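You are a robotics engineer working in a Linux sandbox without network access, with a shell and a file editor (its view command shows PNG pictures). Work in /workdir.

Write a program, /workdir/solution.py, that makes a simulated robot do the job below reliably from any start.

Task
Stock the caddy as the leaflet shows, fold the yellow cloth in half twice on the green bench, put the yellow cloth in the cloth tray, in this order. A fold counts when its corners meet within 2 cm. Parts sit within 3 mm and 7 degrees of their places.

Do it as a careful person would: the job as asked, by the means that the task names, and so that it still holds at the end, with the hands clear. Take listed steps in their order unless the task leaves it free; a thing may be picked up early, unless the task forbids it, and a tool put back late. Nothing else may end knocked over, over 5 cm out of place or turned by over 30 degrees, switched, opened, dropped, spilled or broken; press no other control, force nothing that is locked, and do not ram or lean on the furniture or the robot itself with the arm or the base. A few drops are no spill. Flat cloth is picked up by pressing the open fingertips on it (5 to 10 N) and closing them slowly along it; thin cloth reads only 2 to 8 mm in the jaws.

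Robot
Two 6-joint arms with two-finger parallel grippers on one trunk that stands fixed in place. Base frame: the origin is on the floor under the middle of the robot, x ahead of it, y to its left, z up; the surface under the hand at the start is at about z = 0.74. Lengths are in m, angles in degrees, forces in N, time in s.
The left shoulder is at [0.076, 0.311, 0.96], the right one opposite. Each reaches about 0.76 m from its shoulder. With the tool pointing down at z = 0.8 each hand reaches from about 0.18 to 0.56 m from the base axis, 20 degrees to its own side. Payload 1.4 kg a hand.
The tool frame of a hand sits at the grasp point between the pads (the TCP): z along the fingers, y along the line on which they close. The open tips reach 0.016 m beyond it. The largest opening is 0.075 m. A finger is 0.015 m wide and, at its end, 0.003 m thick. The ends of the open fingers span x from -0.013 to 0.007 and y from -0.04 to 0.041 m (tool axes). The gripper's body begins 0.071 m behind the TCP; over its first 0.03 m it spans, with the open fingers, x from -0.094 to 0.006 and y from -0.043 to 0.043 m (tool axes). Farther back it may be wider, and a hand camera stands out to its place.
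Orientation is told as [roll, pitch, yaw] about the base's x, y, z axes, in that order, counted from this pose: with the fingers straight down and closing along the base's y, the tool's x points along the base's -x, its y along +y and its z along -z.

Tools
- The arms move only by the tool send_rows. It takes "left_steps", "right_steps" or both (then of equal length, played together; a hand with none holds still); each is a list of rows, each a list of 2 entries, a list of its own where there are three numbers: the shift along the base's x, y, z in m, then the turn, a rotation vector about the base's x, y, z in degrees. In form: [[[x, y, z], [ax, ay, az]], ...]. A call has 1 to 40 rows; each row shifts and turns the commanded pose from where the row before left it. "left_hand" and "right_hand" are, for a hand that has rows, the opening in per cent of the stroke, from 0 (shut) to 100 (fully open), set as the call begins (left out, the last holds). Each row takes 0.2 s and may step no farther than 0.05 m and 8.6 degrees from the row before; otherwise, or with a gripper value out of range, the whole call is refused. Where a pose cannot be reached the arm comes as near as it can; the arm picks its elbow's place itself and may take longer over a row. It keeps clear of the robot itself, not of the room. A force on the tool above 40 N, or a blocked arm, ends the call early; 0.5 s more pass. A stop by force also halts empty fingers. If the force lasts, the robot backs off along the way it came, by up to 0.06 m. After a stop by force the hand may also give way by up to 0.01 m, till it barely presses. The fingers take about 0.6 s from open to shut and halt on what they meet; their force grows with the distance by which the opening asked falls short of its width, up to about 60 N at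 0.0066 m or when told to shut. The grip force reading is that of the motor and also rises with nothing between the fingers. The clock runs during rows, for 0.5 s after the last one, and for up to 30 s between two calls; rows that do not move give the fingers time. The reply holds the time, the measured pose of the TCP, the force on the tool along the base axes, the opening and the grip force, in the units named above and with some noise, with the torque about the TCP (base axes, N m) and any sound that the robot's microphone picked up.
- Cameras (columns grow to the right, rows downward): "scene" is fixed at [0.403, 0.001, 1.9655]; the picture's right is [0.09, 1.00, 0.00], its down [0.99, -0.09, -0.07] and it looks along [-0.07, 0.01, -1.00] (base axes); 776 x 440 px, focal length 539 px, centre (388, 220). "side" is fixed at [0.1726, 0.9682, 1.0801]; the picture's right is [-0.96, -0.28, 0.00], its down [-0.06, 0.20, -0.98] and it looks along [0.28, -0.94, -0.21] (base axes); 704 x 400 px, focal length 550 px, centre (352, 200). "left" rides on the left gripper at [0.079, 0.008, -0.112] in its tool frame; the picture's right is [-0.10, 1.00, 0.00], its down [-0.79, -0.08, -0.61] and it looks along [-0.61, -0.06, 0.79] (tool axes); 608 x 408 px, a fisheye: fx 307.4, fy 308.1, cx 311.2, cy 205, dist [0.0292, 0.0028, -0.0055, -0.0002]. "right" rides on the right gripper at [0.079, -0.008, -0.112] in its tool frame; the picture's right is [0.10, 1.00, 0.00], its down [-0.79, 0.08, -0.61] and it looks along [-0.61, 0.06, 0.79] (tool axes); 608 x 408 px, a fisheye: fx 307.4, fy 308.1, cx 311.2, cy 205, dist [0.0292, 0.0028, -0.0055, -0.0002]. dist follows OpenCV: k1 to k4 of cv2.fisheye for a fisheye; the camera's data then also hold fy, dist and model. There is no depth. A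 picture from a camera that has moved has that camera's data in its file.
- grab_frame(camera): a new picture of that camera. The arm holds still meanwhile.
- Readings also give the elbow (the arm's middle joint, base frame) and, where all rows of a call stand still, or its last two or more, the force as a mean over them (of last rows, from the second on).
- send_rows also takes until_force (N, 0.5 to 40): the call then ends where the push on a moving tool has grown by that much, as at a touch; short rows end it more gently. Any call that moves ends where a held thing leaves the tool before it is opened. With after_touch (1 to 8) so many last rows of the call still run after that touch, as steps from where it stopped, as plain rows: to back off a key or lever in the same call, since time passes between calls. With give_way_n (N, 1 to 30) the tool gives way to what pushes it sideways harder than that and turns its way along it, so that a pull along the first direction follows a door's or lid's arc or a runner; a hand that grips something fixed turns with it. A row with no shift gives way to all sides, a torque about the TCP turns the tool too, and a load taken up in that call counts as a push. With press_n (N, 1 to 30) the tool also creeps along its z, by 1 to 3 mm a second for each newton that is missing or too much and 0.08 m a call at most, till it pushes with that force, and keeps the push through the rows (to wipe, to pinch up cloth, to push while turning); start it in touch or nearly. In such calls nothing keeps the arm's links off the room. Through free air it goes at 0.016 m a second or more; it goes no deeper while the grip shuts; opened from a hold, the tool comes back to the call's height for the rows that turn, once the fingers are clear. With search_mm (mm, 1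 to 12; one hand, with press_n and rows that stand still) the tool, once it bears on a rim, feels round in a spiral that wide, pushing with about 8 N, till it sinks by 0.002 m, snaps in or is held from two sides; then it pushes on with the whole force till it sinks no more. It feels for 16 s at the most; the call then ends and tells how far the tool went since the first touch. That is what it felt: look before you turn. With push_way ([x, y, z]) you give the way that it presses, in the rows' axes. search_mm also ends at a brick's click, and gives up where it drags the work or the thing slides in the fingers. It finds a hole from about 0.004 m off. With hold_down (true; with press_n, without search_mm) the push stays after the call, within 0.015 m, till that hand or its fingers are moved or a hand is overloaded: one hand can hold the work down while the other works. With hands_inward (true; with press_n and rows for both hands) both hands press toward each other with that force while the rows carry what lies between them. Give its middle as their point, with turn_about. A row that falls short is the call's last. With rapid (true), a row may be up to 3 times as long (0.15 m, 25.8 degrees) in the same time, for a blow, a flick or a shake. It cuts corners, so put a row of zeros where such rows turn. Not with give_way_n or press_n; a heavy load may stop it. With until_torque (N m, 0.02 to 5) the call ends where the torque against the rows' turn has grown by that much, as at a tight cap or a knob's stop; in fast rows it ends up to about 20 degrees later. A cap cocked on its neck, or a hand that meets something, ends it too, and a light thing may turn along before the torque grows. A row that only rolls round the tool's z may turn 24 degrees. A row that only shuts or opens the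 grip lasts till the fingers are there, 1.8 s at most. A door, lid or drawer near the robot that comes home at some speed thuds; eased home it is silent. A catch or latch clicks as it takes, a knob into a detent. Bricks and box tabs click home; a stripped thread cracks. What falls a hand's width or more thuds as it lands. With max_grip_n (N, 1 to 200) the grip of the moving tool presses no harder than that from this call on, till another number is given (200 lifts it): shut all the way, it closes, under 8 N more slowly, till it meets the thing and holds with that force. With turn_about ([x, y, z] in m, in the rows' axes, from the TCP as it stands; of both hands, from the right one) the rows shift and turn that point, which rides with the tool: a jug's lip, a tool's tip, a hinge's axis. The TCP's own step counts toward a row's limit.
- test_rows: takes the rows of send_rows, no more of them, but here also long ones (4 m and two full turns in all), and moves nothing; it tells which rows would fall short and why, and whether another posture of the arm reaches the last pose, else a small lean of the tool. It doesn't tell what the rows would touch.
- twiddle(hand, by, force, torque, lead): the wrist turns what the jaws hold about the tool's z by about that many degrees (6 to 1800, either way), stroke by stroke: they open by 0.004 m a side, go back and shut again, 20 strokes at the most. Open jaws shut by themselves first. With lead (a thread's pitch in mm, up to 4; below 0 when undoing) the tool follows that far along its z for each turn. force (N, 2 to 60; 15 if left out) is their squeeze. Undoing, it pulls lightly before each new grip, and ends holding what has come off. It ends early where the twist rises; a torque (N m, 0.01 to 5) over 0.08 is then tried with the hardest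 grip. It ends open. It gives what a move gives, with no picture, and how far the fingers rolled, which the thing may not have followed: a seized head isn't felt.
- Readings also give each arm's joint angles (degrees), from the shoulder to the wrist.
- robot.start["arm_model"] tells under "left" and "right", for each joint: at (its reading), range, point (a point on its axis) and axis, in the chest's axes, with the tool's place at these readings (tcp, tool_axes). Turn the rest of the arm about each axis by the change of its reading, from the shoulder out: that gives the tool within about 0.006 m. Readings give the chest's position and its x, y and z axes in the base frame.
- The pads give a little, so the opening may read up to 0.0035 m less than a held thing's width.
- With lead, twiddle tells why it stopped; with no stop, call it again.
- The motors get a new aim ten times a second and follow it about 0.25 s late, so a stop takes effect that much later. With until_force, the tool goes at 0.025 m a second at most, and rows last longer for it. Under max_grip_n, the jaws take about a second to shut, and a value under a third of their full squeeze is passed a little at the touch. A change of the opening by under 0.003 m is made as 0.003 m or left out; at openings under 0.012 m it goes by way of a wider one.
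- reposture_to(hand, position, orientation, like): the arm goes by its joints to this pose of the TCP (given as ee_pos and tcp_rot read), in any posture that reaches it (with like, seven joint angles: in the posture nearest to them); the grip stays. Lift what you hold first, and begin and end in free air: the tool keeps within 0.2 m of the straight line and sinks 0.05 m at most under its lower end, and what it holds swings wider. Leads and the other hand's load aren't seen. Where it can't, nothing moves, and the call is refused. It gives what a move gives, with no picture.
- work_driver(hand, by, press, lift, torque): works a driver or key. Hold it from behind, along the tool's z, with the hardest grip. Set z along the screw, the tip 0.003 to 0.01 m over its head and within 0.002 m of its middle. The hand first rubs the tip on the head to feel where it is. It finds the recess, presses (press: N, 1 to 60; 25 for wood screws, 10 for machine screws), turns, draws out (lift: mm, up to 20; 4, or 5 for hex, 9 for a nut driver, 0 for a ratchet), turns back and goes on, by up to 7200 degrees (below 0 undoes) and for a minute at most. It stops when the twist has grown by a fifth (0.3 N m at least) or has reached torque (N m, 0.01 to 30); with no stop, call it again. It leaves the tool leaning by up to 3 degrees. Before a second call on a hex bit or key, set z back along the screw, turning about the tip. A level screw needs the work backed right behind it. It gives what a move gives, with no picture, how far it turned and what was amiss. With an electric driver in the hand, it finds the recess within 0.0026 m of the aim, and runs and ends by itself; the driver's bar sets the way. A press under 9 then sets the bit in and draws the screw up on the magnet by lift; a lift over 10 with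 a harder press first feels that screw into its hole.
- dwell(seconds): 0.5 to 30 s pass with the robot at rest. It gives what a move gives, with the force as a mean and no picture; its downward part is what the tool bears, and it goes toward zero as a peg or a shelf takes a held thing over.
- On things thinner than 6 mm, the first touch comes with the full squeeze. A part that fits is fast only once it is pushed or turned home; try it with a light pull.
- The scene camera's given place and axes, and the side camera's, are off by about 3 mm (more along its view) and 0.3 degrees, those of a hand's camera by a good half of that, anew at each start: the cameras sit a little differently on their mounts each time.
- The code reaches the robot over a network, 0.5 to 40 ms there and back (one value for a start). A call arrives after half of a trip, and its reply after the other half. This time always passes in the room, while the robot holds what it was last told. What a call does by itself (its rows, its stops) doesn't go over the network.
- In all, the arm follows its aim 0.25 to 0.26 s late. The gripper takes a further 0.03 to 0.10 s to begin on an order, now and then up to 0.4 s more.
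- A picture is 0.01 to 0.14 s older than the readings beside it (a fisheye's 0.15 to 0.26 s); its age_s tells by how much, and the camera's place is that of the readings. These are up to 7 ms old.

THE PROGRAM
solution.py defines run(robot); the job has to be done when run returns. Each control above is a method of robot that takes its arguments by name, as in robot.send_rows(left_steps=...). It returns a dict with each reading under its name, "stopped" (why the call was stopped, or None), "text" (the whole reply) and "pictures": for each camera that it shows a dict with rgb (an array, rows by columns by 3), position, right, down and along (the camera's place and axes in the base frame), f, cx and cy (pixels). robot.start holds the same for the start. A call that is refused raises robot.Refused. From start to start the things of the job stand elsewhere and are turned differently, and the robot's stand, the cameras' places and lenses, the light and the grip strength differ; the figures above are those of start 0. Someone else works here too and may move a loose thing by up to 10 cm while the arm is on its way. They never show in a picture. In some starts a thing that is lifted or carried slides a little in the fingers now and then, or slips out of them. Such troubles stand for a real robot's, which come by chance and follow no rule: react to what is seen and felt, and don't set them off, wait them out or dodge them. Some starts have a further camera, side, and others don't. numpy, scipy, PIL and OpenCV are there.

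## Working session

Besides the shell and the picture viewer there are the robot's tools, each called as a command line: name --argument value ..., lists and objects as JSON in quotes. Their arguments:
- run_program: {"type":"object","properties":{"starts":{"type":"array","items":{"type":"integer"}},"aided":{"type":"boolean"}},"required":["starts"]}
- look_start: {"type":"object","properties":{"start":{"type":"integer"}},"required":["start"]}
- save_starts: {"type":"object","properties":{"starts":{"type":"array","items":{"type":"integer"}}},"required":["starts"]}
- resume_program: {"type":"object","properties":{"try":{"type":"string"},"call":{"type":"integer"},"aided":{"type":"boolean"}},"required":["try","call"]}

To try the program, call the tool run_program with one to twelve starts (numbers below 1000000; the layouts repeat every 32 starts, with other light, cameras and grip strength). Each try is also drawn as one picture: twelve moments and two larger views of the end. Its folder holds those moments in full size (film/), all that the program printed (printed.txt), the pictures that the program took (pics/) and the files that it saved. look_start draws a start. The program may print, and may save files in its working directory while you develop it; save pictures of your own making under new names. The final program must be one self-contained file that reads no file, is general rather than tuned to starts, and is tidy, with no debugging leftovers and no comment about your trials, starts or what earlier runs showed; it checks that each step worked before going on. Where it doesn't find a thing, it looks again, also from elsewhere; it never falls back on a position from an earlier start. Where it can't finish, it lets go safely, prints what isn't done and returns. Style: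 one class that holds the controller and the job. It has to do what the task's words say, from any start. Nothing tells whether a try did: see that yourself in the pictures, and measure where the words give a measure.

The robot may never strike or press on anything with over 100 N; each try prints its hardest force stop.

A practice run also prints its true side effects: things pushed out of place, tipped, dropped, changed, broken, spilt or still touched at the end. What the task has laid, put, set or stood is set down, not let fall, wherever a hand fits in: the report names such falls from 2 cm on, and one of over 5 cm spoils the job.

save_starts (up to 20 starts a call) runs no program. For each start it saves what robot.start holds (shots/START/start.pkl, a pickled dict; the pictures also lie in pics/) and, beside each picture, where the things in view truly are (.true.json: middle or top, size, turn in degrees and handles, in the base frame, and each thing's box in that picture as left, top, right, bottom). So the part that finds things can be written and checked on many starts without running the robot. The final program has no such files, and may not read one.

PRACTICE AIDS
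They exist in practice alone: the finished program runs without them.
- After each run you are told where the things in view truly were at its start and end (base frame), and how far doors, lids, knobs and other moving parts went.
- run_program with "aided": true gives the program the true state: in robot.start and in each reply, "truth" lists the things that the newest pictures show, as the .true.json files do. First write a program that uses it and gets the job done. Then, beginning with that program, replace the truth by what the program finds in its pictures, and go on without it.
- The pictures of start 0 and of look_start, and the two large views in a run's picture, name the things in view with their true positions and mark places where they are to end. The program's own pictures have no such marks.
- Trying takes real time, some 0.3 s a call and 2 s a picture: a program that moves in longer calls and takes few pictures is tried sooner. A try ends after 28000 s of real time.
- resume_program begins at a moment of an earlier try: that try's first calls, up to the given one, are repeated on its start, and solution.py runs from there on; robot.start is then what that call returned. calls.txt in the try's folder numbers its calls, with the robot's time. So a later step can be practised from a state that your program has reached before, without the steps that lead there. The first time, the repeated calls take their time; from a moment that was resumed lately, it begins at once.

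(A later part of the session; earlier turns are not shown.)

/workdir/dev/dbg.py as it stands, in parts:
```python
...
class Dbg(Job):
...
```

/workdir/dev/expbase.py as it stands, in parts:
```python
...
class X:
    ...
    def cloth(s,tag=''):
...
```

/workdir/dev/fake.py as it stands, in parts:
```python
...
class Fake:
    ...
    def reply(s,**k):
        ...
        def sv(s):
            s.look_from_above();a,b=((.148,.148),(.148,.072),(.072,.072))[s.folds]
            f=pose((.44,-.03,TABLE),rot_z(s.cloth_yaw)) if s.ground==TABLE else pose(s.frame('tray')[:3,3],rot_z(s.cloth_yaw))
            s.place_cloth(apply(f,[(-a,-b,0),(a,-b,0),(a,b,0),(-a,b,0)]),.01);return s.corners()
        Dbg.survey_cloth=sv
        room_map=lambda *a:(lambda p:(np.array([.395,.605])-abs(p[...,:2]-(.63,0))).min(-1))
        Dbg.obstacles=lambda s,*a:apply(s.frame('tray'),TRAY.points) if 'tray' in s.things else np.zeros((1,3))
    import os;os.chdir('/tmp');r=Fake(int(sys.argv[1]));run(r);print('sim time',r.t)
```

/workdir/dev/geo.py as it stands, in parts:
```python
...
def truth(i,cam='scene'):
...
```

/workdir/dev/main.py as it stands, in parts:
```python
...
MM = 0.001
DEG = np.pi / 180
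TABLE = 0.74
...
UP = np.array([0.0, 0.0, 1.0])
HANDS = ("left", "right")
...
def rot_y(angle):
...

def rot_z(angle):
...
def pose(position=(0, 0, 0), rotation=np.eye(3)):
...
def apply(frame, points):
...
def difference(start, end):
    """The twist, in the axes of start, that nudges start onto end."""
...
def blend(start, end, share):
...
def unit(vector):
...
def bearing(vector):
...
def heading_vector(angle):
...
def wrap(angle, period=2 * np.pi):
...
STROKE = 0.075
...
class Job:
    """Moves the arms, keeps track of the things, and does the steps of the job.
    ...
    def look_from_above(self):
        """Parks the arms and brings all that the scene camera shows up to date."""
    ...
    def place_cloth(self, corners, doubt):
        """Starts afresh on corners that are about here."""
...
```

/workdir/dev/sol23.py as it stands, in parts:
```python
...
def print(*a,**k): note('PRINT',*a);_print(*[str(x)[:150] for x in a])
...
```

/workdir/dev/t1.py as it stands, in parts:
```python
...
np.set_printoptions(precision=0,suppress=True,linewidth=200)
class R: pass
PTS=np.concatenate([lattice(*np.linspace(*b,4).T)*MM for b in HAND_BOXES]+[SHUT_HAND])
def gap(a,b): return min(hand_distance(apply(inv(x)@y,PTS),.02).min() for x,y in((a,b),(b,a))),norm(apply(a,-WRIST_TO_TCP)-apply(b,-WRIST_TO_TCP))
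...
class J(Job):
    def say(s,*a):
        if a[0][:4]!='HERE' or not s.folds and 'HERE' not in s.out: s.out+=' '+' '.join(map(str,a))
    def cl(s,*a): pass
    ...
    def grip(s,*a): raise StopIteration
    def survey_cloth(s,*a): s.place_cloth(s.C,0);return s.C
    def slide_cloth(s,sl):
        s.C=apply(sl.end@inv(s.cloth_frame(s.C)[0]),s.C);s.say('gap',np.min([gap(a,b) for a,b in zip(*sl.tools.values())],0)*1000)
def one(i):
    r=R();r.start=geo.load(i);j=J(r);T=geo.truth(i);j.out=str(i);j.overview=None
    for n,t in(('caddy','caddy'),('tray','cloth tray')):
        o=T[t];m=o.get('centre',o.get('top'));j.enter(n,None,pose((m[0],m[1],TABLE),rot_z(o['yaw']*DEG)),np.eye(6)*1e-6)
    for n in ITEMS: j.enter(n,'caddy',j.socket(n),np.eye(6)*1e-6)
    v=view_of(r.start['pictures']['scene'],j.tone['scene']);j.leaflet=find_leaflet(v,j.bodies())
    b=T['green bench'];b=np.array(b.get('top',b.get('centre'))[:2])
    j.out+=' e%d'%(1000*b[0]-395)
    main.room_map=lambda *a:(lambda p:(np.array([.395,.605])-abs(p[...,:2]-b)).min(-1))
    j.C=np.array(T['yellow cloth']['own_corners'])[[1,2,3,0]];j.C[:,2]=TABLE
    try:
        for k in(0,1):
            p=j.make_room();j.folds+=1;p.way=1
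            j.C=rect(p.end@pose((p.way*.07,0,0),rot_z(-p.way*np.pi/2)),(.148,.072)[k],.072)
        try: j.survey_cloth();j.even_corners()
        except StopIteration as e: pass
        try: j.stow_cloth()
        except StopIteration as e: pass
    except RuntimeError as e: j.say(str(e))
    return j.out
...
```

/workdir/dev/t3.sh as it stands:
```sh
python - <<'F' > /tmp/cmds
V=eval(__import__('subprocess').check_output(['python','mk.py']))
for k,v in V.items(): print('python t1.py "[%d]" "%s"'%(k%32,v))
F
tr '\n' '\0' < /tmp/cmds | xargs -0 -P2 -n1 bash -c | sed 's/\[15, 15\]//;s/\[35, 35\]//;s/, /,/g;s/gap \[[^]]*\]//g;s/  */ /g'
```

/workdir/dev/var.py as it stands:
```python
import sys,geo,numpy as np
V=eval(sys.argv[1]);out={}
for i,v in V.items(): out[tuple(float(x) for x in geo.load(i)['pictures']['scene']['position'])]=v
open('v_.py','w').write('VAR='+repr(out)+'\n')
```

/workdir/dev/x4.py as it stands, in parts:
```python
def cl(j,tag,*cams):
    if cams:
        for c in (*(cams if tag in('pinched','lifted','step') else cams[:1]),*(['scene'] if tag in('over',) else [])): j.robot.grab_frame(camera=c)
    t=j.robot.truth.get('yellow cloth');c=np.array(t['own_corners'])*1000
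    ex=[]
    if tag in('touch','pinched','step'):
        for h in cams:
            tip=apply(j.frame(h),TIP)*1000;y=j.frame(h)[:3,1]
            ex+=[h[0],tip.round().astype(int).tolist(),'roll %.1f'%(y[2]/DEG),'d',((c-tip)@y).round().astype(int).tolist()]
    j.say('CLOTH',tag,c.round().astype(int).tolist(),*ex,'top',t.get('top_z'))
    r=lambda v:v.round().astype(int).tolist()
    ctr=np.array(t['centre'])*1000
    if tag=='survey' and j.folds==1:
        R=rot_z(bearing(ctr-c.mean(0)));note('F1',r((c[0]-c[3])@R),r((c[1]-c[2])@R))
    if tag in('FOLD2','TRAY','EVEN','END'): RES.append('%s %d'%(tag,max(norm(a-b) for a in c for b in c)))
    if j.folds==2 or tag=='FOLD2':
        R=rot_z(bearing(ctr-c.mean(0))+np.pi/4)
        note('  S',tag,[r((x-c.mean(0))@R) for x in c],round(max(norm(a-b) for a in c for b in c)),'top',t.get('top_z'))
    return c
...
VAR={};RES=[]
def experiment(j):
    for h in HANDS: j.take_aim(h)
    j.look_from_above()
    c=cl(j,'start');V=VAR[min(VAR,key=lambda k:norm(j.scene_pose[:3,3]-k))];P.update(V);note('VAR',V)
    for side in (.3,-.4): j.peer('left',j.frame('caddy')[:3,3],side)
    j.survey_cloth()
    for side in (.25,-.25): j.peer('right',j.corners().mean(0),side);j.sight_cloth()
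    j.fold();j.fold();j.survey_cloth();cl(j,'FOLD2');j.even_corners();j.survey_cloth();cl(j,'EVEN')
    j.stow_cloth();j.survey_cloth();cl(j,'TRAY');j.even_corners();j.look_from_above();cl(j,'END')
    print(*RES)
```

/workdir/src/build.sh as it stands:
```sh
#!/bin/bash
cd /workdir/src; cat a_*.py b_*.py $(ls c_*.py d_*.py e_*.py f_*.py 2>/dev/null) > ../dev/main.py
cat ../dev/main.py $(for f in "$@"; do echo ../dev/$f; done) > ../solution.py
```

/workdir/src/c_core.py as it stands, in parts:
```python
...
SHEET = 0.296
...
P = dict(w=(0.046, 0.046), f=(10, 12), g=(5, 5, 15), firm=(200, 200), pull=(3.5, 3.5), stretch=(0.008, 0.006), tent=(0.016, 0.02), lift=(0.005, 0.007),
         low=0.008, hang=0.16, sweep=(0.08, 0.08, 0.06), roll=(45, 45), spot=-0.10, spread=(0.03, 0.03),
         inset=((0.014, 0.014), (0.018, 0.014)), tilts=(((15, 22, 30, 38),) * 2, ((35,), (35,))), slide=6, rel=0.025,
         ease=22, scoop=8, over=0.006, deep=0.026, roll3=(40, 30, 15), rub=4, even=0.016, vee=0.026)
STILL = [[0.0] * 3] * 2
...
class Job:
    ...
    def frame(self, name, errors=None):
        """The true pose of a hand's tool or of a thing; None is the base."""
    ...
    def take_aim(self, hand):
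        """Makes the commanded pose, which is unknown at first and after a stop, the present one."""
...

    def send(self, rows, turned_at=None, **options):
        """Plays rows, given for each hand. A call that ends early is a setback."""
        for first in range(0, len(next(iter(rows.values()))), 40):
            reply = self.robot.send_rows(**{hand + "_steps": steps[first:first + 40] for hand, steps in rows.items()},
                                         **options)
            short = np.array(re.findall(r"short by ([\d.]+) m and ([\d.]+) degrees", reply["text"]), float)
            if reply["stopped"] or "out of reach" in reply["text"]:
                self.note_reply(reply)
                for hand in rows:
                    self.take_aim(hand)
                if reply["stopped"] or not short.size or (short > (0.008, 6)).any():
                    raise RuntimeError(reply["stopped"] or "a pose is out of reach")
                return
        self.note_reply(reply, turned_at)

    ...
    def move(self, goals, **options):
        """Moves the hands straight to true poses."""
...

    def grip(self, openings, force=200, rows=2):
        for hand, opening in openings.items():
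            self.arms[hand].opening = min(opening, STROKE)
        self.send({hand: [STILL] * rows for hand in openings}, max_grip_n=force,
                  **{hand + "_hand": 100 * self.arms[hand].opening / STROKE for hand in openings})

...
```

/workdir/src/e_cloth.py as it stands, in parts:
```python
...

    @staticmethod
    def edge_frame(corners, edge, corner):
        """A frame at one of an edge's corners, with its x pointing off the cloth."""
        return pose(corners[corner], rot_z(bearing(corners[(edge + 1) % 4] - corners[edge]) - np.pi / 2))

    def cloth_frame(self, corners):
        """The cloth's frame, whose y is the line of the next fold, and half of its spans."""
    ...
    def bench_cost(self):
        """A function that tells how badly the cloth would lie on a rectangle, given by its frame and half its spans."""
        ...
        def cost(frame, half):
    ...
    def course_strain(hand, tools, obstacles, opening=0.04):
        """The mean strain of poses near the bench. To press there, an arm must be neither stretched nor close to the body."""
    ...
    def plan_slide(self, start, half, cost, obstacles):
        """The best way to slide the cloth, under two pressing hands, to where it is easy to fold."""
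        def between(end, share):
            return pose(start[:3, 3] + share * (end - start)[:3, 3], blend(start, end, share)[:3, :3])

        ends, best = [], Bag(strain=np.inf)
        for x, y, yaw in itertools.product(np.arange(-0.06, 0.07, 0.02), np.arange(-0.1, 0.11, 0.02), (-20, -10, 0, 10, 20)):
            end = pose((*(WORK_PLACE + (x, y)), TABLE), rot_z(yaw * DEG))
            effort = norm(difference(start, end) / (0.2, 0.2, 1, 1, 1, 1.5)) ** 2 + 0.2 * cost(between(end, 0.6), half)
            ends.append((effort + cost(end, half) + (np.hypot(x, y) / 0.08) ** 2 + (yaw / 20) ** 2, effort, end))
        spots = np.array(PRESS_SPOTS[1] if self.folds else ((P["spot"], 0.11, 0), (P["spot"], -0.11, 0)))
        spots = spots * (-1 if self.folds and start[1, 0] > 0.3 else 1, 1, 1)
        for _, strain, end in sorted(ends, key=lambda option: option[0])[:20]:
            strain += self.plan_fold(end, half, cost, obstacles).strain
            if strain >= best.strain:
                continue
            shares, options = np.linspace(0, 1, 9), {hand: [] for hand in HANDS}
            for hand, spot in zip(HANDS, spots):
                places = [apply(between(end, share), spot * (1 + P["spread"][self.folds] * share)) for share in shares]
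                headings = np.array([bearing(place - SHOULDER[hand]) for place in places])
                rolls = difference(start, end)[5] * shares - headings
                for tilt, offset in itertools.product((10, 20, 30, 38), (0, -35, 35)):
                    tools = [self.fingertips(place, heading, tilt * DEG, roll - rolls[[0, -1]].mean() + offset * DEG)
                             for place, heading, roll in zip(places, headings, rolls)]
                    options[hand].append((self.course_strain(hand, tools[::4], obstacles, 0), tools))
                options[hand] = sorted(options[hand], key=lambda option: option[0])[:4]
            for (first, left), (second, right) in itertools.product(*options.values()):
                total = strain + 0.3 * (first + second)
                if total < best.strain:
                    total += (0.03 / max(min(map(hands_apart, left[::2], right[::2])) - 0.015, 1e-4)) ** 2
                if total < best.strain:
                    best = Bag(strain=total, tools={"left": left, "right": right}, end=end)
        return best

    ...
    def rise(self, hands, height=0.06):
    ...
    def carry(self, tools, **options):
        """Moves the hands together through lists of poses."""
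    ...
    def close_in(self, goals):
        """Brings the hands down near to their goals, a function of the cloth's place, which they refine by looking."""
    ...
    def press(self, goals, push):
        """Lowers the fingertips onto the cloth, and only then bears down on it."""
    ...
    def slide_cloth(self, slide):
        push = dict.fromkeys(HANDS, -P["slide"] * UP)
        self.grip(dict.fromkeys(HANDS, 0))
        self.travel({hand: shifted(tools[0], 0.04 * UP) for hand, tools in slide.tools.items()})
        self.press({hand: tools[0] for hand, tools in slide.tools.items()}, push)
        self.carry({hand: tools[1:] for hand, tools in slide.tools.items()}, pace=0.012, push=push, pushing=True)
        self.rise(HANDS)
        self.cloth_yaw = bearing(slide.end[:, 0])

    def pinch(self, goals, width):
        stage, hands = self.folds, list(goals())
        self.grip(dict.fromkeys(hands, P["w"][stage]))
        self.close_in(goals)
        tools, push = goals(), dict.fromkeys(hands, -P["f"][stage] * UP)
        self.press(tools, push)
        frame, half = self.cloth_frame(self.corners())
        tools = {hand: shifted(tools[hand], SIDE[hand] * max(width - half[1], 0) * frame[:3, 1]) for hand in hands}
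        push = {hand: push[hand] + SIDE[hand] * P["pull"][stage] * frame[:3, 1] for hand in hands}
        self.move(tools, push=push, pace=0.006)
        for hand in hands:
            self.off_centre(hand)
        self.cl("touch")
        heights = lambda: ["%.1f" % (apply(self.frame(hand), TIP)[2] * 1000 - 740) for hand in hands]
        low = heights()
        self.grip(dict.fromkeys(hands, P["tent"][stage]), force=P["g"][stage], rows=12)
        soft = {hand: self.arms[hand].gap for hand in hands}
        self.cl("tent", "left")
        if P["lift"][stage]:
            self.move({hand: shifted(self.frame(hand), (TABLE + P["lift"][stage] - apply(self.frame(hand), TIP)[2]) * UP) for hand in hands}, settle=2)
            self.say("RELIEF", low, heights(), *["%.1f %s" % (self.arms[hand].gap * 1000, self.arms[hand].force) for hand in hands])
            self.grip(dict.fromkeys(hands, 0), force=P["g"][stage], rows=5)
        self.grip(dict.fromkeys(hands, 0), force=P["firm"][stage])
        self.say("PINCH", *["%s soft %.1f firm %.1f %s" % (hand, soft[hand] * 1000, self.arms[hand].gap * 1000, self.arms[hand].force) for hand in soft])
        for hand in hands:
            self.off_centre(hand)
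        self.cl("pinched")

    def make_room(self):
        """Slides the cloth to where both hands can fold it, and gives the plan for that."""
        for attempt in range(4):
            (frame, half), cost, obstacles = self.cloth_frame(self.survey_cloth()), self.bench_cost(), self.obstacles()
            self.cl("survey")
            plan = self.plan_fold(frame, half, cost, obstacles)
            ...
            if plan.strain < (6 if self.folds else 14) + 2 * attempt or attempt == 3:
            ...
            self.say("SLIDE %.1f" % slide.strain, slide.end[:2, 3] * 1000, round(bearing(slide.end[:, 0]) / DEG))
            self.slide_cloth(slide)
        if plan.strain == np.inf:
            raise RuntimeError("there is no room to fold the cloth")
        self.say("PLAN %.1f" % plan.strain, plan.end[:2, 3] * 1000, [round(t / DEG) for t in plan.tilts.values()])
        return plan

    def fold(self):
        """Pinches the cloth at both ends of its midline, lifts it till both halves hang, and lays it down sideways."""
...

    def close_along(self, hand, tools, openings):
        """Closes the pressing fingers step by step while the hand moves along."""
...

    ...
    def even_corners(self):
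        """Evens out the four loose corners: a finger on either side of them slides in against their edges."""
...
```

```bash
cd /workdir/src; cp e_cloth.py ../dev/e_cloth_35.txt; python - <<'E'
import re
s=open('e_cloth.py').read()
a=s.index('    def close_along(')
s=s[:a]+'''    # ---- towing the cloth into the tray

    def tow_hold(self):
        """A frame at the middle of the first fold, with its x pointing into the cloth."""
        corners = self.corners() * (1, 1, 0) + TABLE * UP
        if P["edge"] == "corner":
            return pose(corners[1], rot_z(bearing(unit(corners[0] - corners[1]) + unit(corners[2] - corners[1]))))
        first, second = corners[P["edge"]:][:2]
        return pose((first + second) / 2, rot_z(bearing(second - first) + np.pi / 2))

    @staticmethod
    def scooping(opening, depth):
        """The place of the fingertips in a fold's frame, with one of them this far in on top of the cloth."""
        return pose((depth, 0, P["over"]), rot_y(-P["scoop"] * DEG)) @ pose((-opening / 2, 0, 0))

    def plan_towing(self, middle, obstacles):
        """The easiest way to take the fold at the back of the frame middle, and to tow the cloth straight into the tray."""
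        tray, best = self.frame("tray"), Bag(strain=np.inf)
        hold, way = middle @ pose((-P["arm"], 0, 0)), (tray - middle)[:3, 3] * (1, 1, 0)
        skew, askew = wrap(bearing(-way) - bearing(middle[:, 0])), wrap(bearing(way) - bearing(tray[:, 0]) + P["diag"] * DEG, np.pi / 2)
        if norm(way) < P["launch"] - 0.015 or abs(skew) > 12 * DEG:
            return best
        start, end = apply(hold, (P["deep"], 0, 0)), middle[:3, 3] + way + (P["arm"] - P["deep"] + P["past"]) * unit(way)
        length = norm(end - start)
        gone = np.r_[0.005, 0.015, np.linspace(0.03, length - 0.03, 8), length - 0.012, length]
        heights = np.interp(gone, (0, 0.03, length - 0.03, length - 0.012, length), (0.01, P["high"], P["high"], 0.03, 0.014))
        for heading, tilt in itertools.product((np.pi / 2, -np.pi / 2), (0, 12, 24, 36)):
            grasp = pose(-9 * MM * np.cos(tilt * DEG) * heading_vector(heading)) @ self.fingertips((0, 0, 0), heading, tilt * DEG)
            first = self.course_strain("right", [hold @ self.scooping(0.04, P["deep"]) @ grasp], obstacles)
            for k, roll in enumerate(P["roll3"]):
                strain = first + (tilt / 35) ** 2 + k
                if strain < best.strain:
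                    tools = [pose(start + far * unit(end - start) + height * UP, hold[:3, :3] @ rot_z(skew * min(far / 0.06, 1))
                                  @ rot_y(-np.interp(far, (0, 0.03), (P["scoop"], roll)) * DEG)) @ grasp for far, height in zip(gone, heights)]
                    strain += self.course_strain("right", tools[::-3], obstacles, 0.02)
                if strain < best.strain:
                    best = Bag(strain=strain, grasp=grasp, tools=tools, yaw=bearing(-way),
                               info=(round(skew / DEG), round(askew / DEG), round(norm(way) * 1000), round(heading), tilt, roll))
        best.strain += (skew / (4 * DEG)) ** 2 + (askew / (8 * DEG)) ** 2
        return best

    def plan_launch(self, start, cost, obstacles):
        """The best way to slide the folded cloth, under the open right hand, to where it can be towed from."""
        tray, half, best = self.frame("tray"), np.full(2, SHEET / 4), Bag(strain=np.inf)
        for quarter, askew in itertools.product(range(4), (0, -7, 7, -14, 14, -22, 22)):
            end = pose(np.r_[tray[:2, 3], TABLE], rot_z(bearing(tray[:, 0]) + (90 * quarter + askew + P["diag"]) * DEG))
            end = end @ pose((P["launch"] + 0.001 * abs(askew), 0, 0))
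            frames = [self.between(start, end, share) for share in np.linspace(0, 1, 9)]
            strain = norm(difference(start, end) / (0.2, 0.2, 1, 1, 1, 1.5)) ** 2 + (askew / 8) ** 2
            costs = [cost(frame @ pose(rotation=rot_z(P["diag"] * DEG)), half) for frame in frames[2::2]]
            strain += max(costs[:-1]) / 2 + costs[-1]
            if strain < best.strain:
                strain += self.plan_towing(end, obstacles).strain - (askew / 8) ** 2
            for heading, tilt in itertools.product(range(0, 360, 30), (5, 16, 27, 38)):
                if strain < best.strain:
                    tools = [frame @ self.fingertips(6 * MM * UP, heading * DEG, tilt * DEG) for frame in frames]
                    total = strain + 0.3 * self.course_strain("right", tools[::-2], obstacles, P["span"]) + (tilt / 40) ** 2
                    if total < best.strain:
                        best = Bag(strain=total, tools={"right": tools}, opening=P["span"], end=end, info=(quarter, askew, heading, tilt))
        return best

    def line_up(self):
        """Slides the folded cloth to where it can be towed into the tray, and gives the plan for that."""
        for attempt in range(4):
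            self.survey_cloth()
            self.cl("LAUNCH" if attempt else "FOLD2")
            middle, obstacles = self.tow_hold() @ pose((P["arm"], 0, 0)), self.obstacles()
            plan = self.plan_towing(middle, obstacles)
            self.say("HERE %.1f" % plan.strain, middle[:2, 3] * 1000, round(bearing(middle[:, 0]) / DEG))
            if plan.strain < 4 + 2 * attempt or attempt == 3:
                break
            slide = self.plan_launch(middle, self.bench_cost(), obstacles)
            if slide.strain >= plan.strain - 1:
                break
            self.say("SLIDE %.1f" % slide.strain, slide.end[:2, 3] * 1000, round(bearing(slide.end[:, 0]) / DEG), slide.info)
            self.slide_cloth(slide)
            self.cloth_yaw += bearing(slide.end[:, 0]) - bearing(middle[:, 0])
        if plan.strain == np.inf:
            raise RuntimeError("there is no way to the tray")
        self.say("PLAN3 %.1f" % plan.strain, plan.info)
        return plan

    def scoop(self, grasp):
        """Grips the first fold: one finger stays on top of the cloth while the other slides in against the fold."""
        for depth in P["deep"] + np.array([0, 0.007, 0.014]):
            openings = np.linspace(depth + 0.016, 0.012, 5)
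            self.grip({"right": openings[0]})
            self.close_in(lambda: {"right": self.tow_hold() @ self.scooping(openings[0], depth) @ grasp})
            tools = [self.tow_hold() @ self.scooping(opening, depth) @ grasp for opening in openings]
            self.press({"right": tools[0]}, {"right": -P["rub"] * UP})
            self.cl("touch", "right")
            push = {"right": P["rub"] * (0.5 * self.tow_hold()[:3, 0] - UP)}
            for tool, opening in zip(tools[1:], openings[1:]):
                self.carry({"right": [tool]}, push=push, pushing=True, fumbling=True, max_grip_n=P["g"][2], right_hand=100 * opening / STROKE)
            self.grip({"right": 0}, force=P["g"][2], rows=4, fumbling=True)
            self.grip({"right": 0}, fumbling=True)
            self.say("PINCH %.1f" % (self.arms["right"].gap * 1000))
            self.cl("pinched", "right")
            if self.arms["right"].gap > 2 * MM:
                return
            self.grip({"right": 0.03})
            self.rise(["right"], 0.04)
        raise RuntimeError("the fingers do not get hold of the folded cloth")

    def stow_cloth(self):
        """Tows the folded cloth straight over the tray's rim, which keeps its layers together."""
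        plan = self.line_up()
        self.scoop(plan.grasp)
        self.carry({"right": plan.tools[:3]}, pace=P["tow"])
        self.cl("lifted", "right")
        self.carry({"right": plan.tools[3:7]}, pace=P["tow"])
        self.cl("over", "right")
        self.carry({"right": plan.tools[7:]}, pace=P["tow"])
        self.cl("laid", "right")
        self.grip({"right": 0.03}, rows=3)
        self.move({"right": self.frame("right") @ pose(-0.04 * UP)}, pace=0.015)
        self.rise(["right"], 0.05)
        self.ground, self.cloth_yaw = TABLE + 4 * MM, plan.yaw
'''
s=s.replace('''        def between(end, share):
            return pose(start[:3, 3] + share * (end - start)[:3, 3], blend(start, end, share)[:3, :3])

''','')
s=s.replace('cost(between(end, 0.6), half)','cost(self.between(start, end, 0.6), half)').replace('apply(between(end, share), spot','apply(self.between(start, end, share), spot')
s=s.replace('''    @staticmethod
    def fingertips(''','''    @staticmethod
    def between(start, end, share):
        return pose(start[:3, 3] + share * (end - start)[:3, 3], blend(start, end, share)[:3, :3])

    @staticmethod
    def fingertips(''')
s=s.replace('tools={"left": left, "right": right}, end=end)','tools={"left": left, "right": right}, opening=0, end=end)')
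s=s.replace('''        push = dict.fromkeys(HANDS, -P["slide"] * UP)
        self.grip(dict.fromkeys(HANDS, 0))''','''        push = dict.fromkeys(slide.tools, -P["slide"][self.folds] * UP)
        self.grip(dict.fromkeys(slide.tools, slide.opening))''')
s=s.replace('''        self.rise(HANDS)
        self.cloth_yaw = bearing(slide.end[:, 0])
''','''        self.rise(slide.tools)
''')
s=s.replace('''            self.slide_cloth(slide)
        if plan.strain == np.inf:
            raise RuntimeError("there is no room to fold''','''            self.slide_cloth(slide)
            self.cloth_yaw = bearing(slide.end[:, 0])
        if plan.strain == np.inf:
            raise RuntimeError("there is no room to fold''')
s=s.replace('force=P["g"][stage], rows=12)','force=P["g"][stage], rows=12, fumbling=True)').replace('for hand in hands}, settle=2)','for hand in hands}, settle=2, fumbling=True)').replace('force=P["g"][stage], rows=5)','force=P["g"][stage], rows=5, fumbling=True)').replace('force=P["firm"][stage])','force=P["firm"][stage], fumbling=True)')
open('e_cloth.py','w').write(s)
c=open('c_core.py').read()
c=c.replace('slide=6, rel=0.025,','slide=(6, 6, 6), rel=0.025,')
c=c.replace('ease=22, scoop=8, over=0.006, deep=0.026, roll3=(40, 30, 15), rub=4, even=0.016, vee=0.026)','scoop=8, over=0.006, deep=0.026, roll3=(30, 15), rub=4, edge=1, arm=0.074, diag=0, launch=0.222, past=0.007, high=0.05, span=0.06, tow=0.012)')
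c=c.replace('''    def send(self, rows, turned_at=None, **options):
        """Plays rows, given for each hand. A call that ends early is a setback."""''','''    def send(self, rows, turned_at=None, fumbling=False, **options):
        """Plays rows, given for each hand. A call that ends early is a setback, unless fumbling fingers just lose touch."""''')
c=c.replace('''                for hand in rows:
                    self.take_aim(hand)
                if reply["stopped"] or''','''                for hand in rows:
                    self.take_aim(hand)
                if fumbling and "left the tool" in (reply["stopped"] or ""):
                    return
                if reply["stopped"] or''')
c=c.replace('def grip(self, openings, force=200, rows=2):','def grip(self, openings, force=200, rows=2, **options):').replace('for hand in openings}, max_grip_n=force,','for hand in openings}, max_grip_n=force, **options,')
open('c_core.py','w').write(c)
E
cd ../dev; python - <<'E'
s=open('x4.py').read()
s=s.replace("j.fold();j.fold();j.survey_cloth();cl(j,'FOLD2');j.even_corners();j.survey_cloth();cl(j,'EVEN')\n    j.stow_cloth();j.survey_cloth();cl(j,'TRAY');j.even_corners();j.look_from_above();cl(j,'END')","j.fold();j.fold();j.stow_cloth();j.survey_cloth();c=cl(j,'TRAY');RES.append(str(apply(inv(j.frame('tray')),np.array(j.robot.truth['yellow cloth']['centre']))*1000))")
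s=s.replace("'EVEN','END'","'LAUNCH'").replace("    print(*RES)","").replace("def experiment(j):\n","def experiment(j):\n    try: exp2(j)\n    finally: print(*RES)\ndef exp2(j):\n")
open('x4.py','w').write(s)
s=open('t1.py').read()
s=s.replace("""        try: j.survey_cloth();j.even_corners()
        except StopIteration as e: pass
        try: j.stow_cloth()
        except StopIteration as e: pass
""","        j.line_up()\n")
s=s.replace("s.C=apply(sl.end@inv(s.cloth_frame(s.C)[0]),s.C);s.say('gap',np.min([gap(a,b) for a,b in zip(*sl.tools.values())],0)*1000)","s.C=apply(sl.end@inv(s.cloth_frame(s.C)[0] if s.folds<2 else s.tow_hold()@pose((P['arm'],0,0))),s.C)")
s=s.replace("        if a[0][:4]!='HERE' or not s.folds and 'HERE' not in s.out: s.out","        if s.folds>=FROM and (a[0][:4]!='HERE' or not s.folds and 'HERE' not in s.out): s.out").replace("class R: pass","class R: pass\nimport os;FROM=int(os.environ.get('FROM',0))")
open('t1.py','w').write(s)
E
cat x4.py | tail -12; cat t1.sh; ../src/build.sh; FROM=2 ./t1.sh
```

```text
def experiment(j):
    try: exp2(j)
    finally: print(*RES)
def exp2(j):
    for h in HANDS: j.take_aim(h)
    j.look_from_above()
    c=cl(j,'start');V=VAR[min(VAR,key=lambda k:norm(j.scene_pose[:3,3]-k))];P.update(V);note('VAR',V)
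    for side in (.3,-.4): j.peer('left',j.frame('caddy')[:3,3],side)
    j.survey_cloth()
    for side in (.25,-.25): j.peer('right',j.corners().mean(0),side);j.sight_cloth()
    j.fold();j.fold();j.stow_cloth();j.survey_cloth();c=cl(j,'TRAY');RES.append(str(apply(inv(j.frame('tray')),np.array(j.robot.truth['yellow cloth']['centre']))*1000))

(python t1.py "range(0,32,2)" "${1:-{\}}" > /tmp/a.txt & python t1.py "range(1,32,2)" "${1:-{\}}" >/tmp/b.txt; wait); sort -n /tmp/a.txt /tmp/b.txt | sed 's/\[15, 15\]//;s/\[35, 35\]//;s/, /,/g;s/  */ /g'
0 e185 S 2.9 [ 557 -253] 53 (0,0,300,16) P3 1.1 (0,0,222,-2,0,30) 2s
1 e235 S 1.7 [527 -94] 95 (0,0,300,16) P3 1.3 (0,0,222,-2,24,30) 2s
2 e235 S 2.1 [354 -27] 106 (0,-7,270,5) P3 1.6 (0,-7,229,-2,12,30) 2s
3 e285 S 1.6 [491 -25] 102 (0,0,300,16) P3 1.3 (0,0,222,-2,12,30) 2s
4 e185 S 1.7 [ 456 -106] 107 (0,0,300,5) P3 1.4 (0,0,222,-2,24,30) 2s
5 e285 S 7.7 [ 533 -276] 97 (0,-14,300,5) P3 6.0 (0,-14,236,-2,36,15) 6s
6 e235 S 2.7 [ 508 -287] 64 (0,0,300,5) P3 1.0 (0,0,222,-2,12,30) 2s
7 e235 S 1.5 [379 -97] 101 (0,0,300,5) P3 1.0 (0,0,222,-2,12,30) 2s
8 e185 S 3.4 [ 348 -242] 105 (0,0,300,5) P3 1.9 (0,0,222,-2,24,30) 2s
9 e235 S 1.2 [407 -57] 82 (0,0,300,5) P3 0.9 (0,0,222,-2,0,30) 2s
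10 e335 S 3.1 [ 546 -198] 97 (0,0,300,16) P3 2.0 (0,0,222,-2,36,30) 5s
11 e185 S 1.5 [ 420 -129] 97 (0,0,300,5) P3 1.0 (0,0,222,-2,12,30) 2s
12 e235 P3 1.1 (2,-2,315,-2,0,30) 2s
13 e185 P3 1.4 (-1,5,457,-2,12,30) 2s
14 e235 S 2.2 [ 500 -172] 97 (0,0,300,5) P3 1.4 (0,0,222,-2,24,30) 2s
15 e235 S 8.1 [ 472 -213] 114 (0,-14,270,5) P3 6.9 (0,-14,236,-2,36,15) 3s
16 e235 S 7.8 [ 697 -349] 58 (0,7,300,38) P3 2.7 (0,7,229,-2,36,30) 2s
17 e235 P3 1.8 (4,-1,343,-2,12,30) 5s
18 e235 S 1.4 [ 391 -102] 106 (0,0,300,5) P3 1.1 (0,0,222,-2,12,30) 2s
19 e335 S 2.4 [ 589 -102] 75 (0,0,300,27) P3 1.3 (0,0,222,-2,12,30) 4s
20 e285 S 4.0 [ 416 -169] 119 (0,-7,300,5) P3 3.2 (0,-7,229,-2,24,15) 2s
21 e335 S 3.9 [ 652 -114] 67 (0,0,300,38) P3 1.7 (0,0,222,-2,24,30) 2s
22 e235 S 2.4 [ 515 -248] 70 (0,0,300,5) P3 1.0 (0,0,222,-2,12,30) 2s
23 e285 S 2.4 [ 526 -244] 77 (0,0,300,5) P3 1.1 (0,0,222,-2,12,30) 2s
24 e285 P3 3.3 (2,-12,255,-2,12,30) 5s
25 e185 S 1.6 [323 -54] 104 (0,0,300,5) P3 0.9 (0,0,222,-2,0,30) 2s
26 e235 P3 2.6 (-4,-7,366,-2,12,30) 1s
27 e185 S 4.4 [ 598 -341] 40 (3,7,300,16) P3 1.8 (0,7,229,-2,12,30) 2s
28 e235 S 3.5 [ 600 -275] 54 (0,0,300,16) P3 1.1 (0,0,222,-2,12,30) 1s
29 e235 S 3.0 [ 456 -169] 111 (0,0,300,5) P3 2.2 (0,0,222,-2,36,30) 2s
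30 e235 S 2.8 [ 604 -144] 79 (0,0,300,27) P3 1.4 (0,0,222,-2,24,30) 2s
31 e185 S 3.6 [280 -36] 110 (0,-7,330,16) P3 1.8 (0,-7,229,-2,0,30) 2s
```

```bash
cd /workdir/dev; cat > mk.py <<'E'
A=dict();B=dict(high=.036);C=dict(edge="corner",arm=.105,diag=45,launch=.295,deep=.034);D=dict(edge=0);E=dict(high=.07,roll3=(45,30,15))
V={3:A,35:B,67:C,99:D,7:E,39:A,29:C,61:D,10:A,42:B,19:E,51:B}
print(V)
E
python var.py "$(python mk.py)"; FROM=2 bash t3.sh; ../src/build.sh dbg.py x4.py v_.py; python fake.py 29; tail -12 /tmp/log.txt | cut -c1-200
```

```text
3 e285 S 1.6 [491 -25] 102 (0,0,300,16) P3 1.3 (0,0,222,-2,12,30) 2s
3 e285 S 1.6 [491 -25] 102 (0,0,300,16) P3 1.3 (0,0,222,-2,12,30) 2s
3 e285 S 3.1 [491 -25] 102 (0,0,330,16) P3 1.3 (0,0,222,-2,12,30) 2s
3 e285 S 18.6 [355 18] 125 (0,-22,300,5) P3 9.6 (0,-22,317,-2,24,15) 2s
7 e235 S 2.0 [379 -97] 101 (0,0,300,5) P3 1.5 (0,0,222,-2,12,45) 3s
7 e235 S 1.5 [379 -97] 101 (0,0,300,5) P3 1.0 (0,0,222,-2,12,30) 3s
29 e235 S 3.7 [ 656 -107] 66 (3,0,330,38) P3 1.4 (0,0,295,-2,24,30) 3s
29 e235 S 4.9 [ 456 -169] 111 (0,0,330,5) P3 2.2 (0,0,222,-2,36,30) 2s
10 e335 S 3.1 [ 546 -198] 97 (0,0,300,16) P3 2.0 (0,0,222,-2,36,30) 5s
10 e335 S 3.2 [ 546 -198] 97 (0,0,300,16) P3 2.1 (0,0,222,-2,36,30) 5s
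19 e335 S 2.6 [ 589 -102] 75 (0,0,300,27) P3 1.5 (0,0,222,-2,12,45) 4s
19 e335 S 2.4 [ 589 -102] 75 (0,0,300,27) P3 1.3 (0,0,222,-2,12,30) 4s
FOLD2 408 LAUNCH 408 LAUNCH 408 LAUNCH 408
EXC RuntimeError('there is no way to the tray')
sim time 221.09999999999997
[114 221] CLOTH LAUNCH [[256, 60, 741], [303, -232, 741], [592, -171, 741], [551, 93, 741]] top 0.765
  S LAUNCH [[-123, -170, 0], [170, -123, 0], [109, 166, 0], [-156, 126, 0]] 409 top 0.765
[114 221] HERE inf [441.3 -27.1] 66
PRINT FOLD2 408 LAUNCH 408 LAUNCH 408 LAUNCH 408
Traceback (most recent call last):
  File "<string>", line 1817, in run
  File "<string>", line 1842, in experiment
  File "<string>", line 1851, in exp2
  File "<string>", line 1762, in stow_cloth
  File "<string>", line 1734, in line_up
RuntimeError: there is no way to the tray
```

```bash
cd /workdir/dev; python - <<'E'
s=open('fake.py').read()
s=s.replace("            s.place_cloth(apply(f,","            if s.folds==2 and s.ground==TABLE and hasattr(s,'slid'): f=pose(s.slid[:3,3],rot_z(s.cloth_yaw))\n            s.place_cloth(apply(f,")
s=s.replace("        Dbg.survey_cloth=sv","        Dbg.survey_cloth=sv\n        def sl(s,p):\n            Job.slide_cloth(s,p)\n            if s.folds==2: s.slid=p.end\n        Dbg.slide_cloth=sl")
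open('fake.py','w').write(s)
E
sed -i 's/^V=.*/V={3:A,35:B,67:E,99:D,7:E,39:A,29:C,61:D,10:A,42:B,19:B,51:C}/' mk.py; python var.py "$(python mk.py)"; FROM=2 bash t3.sh | tail -3; ../src/build.sh dbg.py x4.py v_.py; python fake.py 29; python fake.py 3; grep -v "  S " /tmp/log.txt | tail -12 | cut -c1-200
```

```text
10 e335 S 3.2 [ 546 -198] 97 (0,0,300,16) P3 2.1 (0,0,222,-2,36,30) 5s
19 e335 S 2.4 [ 589 -102] 75 (0,0,300,27) P3 1.3 (0,0,222,-2,12,30) 4s
19 e335 S 5.3 [447 -19] 106 (0,-14,330,5) P3 4.6 (0,-14,309,-2,24,30) 5s
FOLD2 408 LAUNCH 408 TRAY 408 [ 14.8 335.5   4.2]
sim time 209.50000000000006

EXC RuntimeError('there is no room to fold the cloth')
sim time 85.90000000000002
[37 86] find air blower () {} False  []
[37 86] CLOTH survey [[326, 181, 741], [321, -115, 741], [617, -104, 741], [622, 163, 741]] top 0.765
[37 86] HERE inf [440. -30.] 10 [296. 296.]
PRINT
Traceback (most recent call last):
  File "<string>", line 1817, in run
  File "<string>", line 1842, in experiment
  File "<string>", line 1851, in exp2
  File "<string>", line 1639, in fold
  File "<string>", line 1626, in make_room
RuntimeError: there is no room to fold the cloth
```

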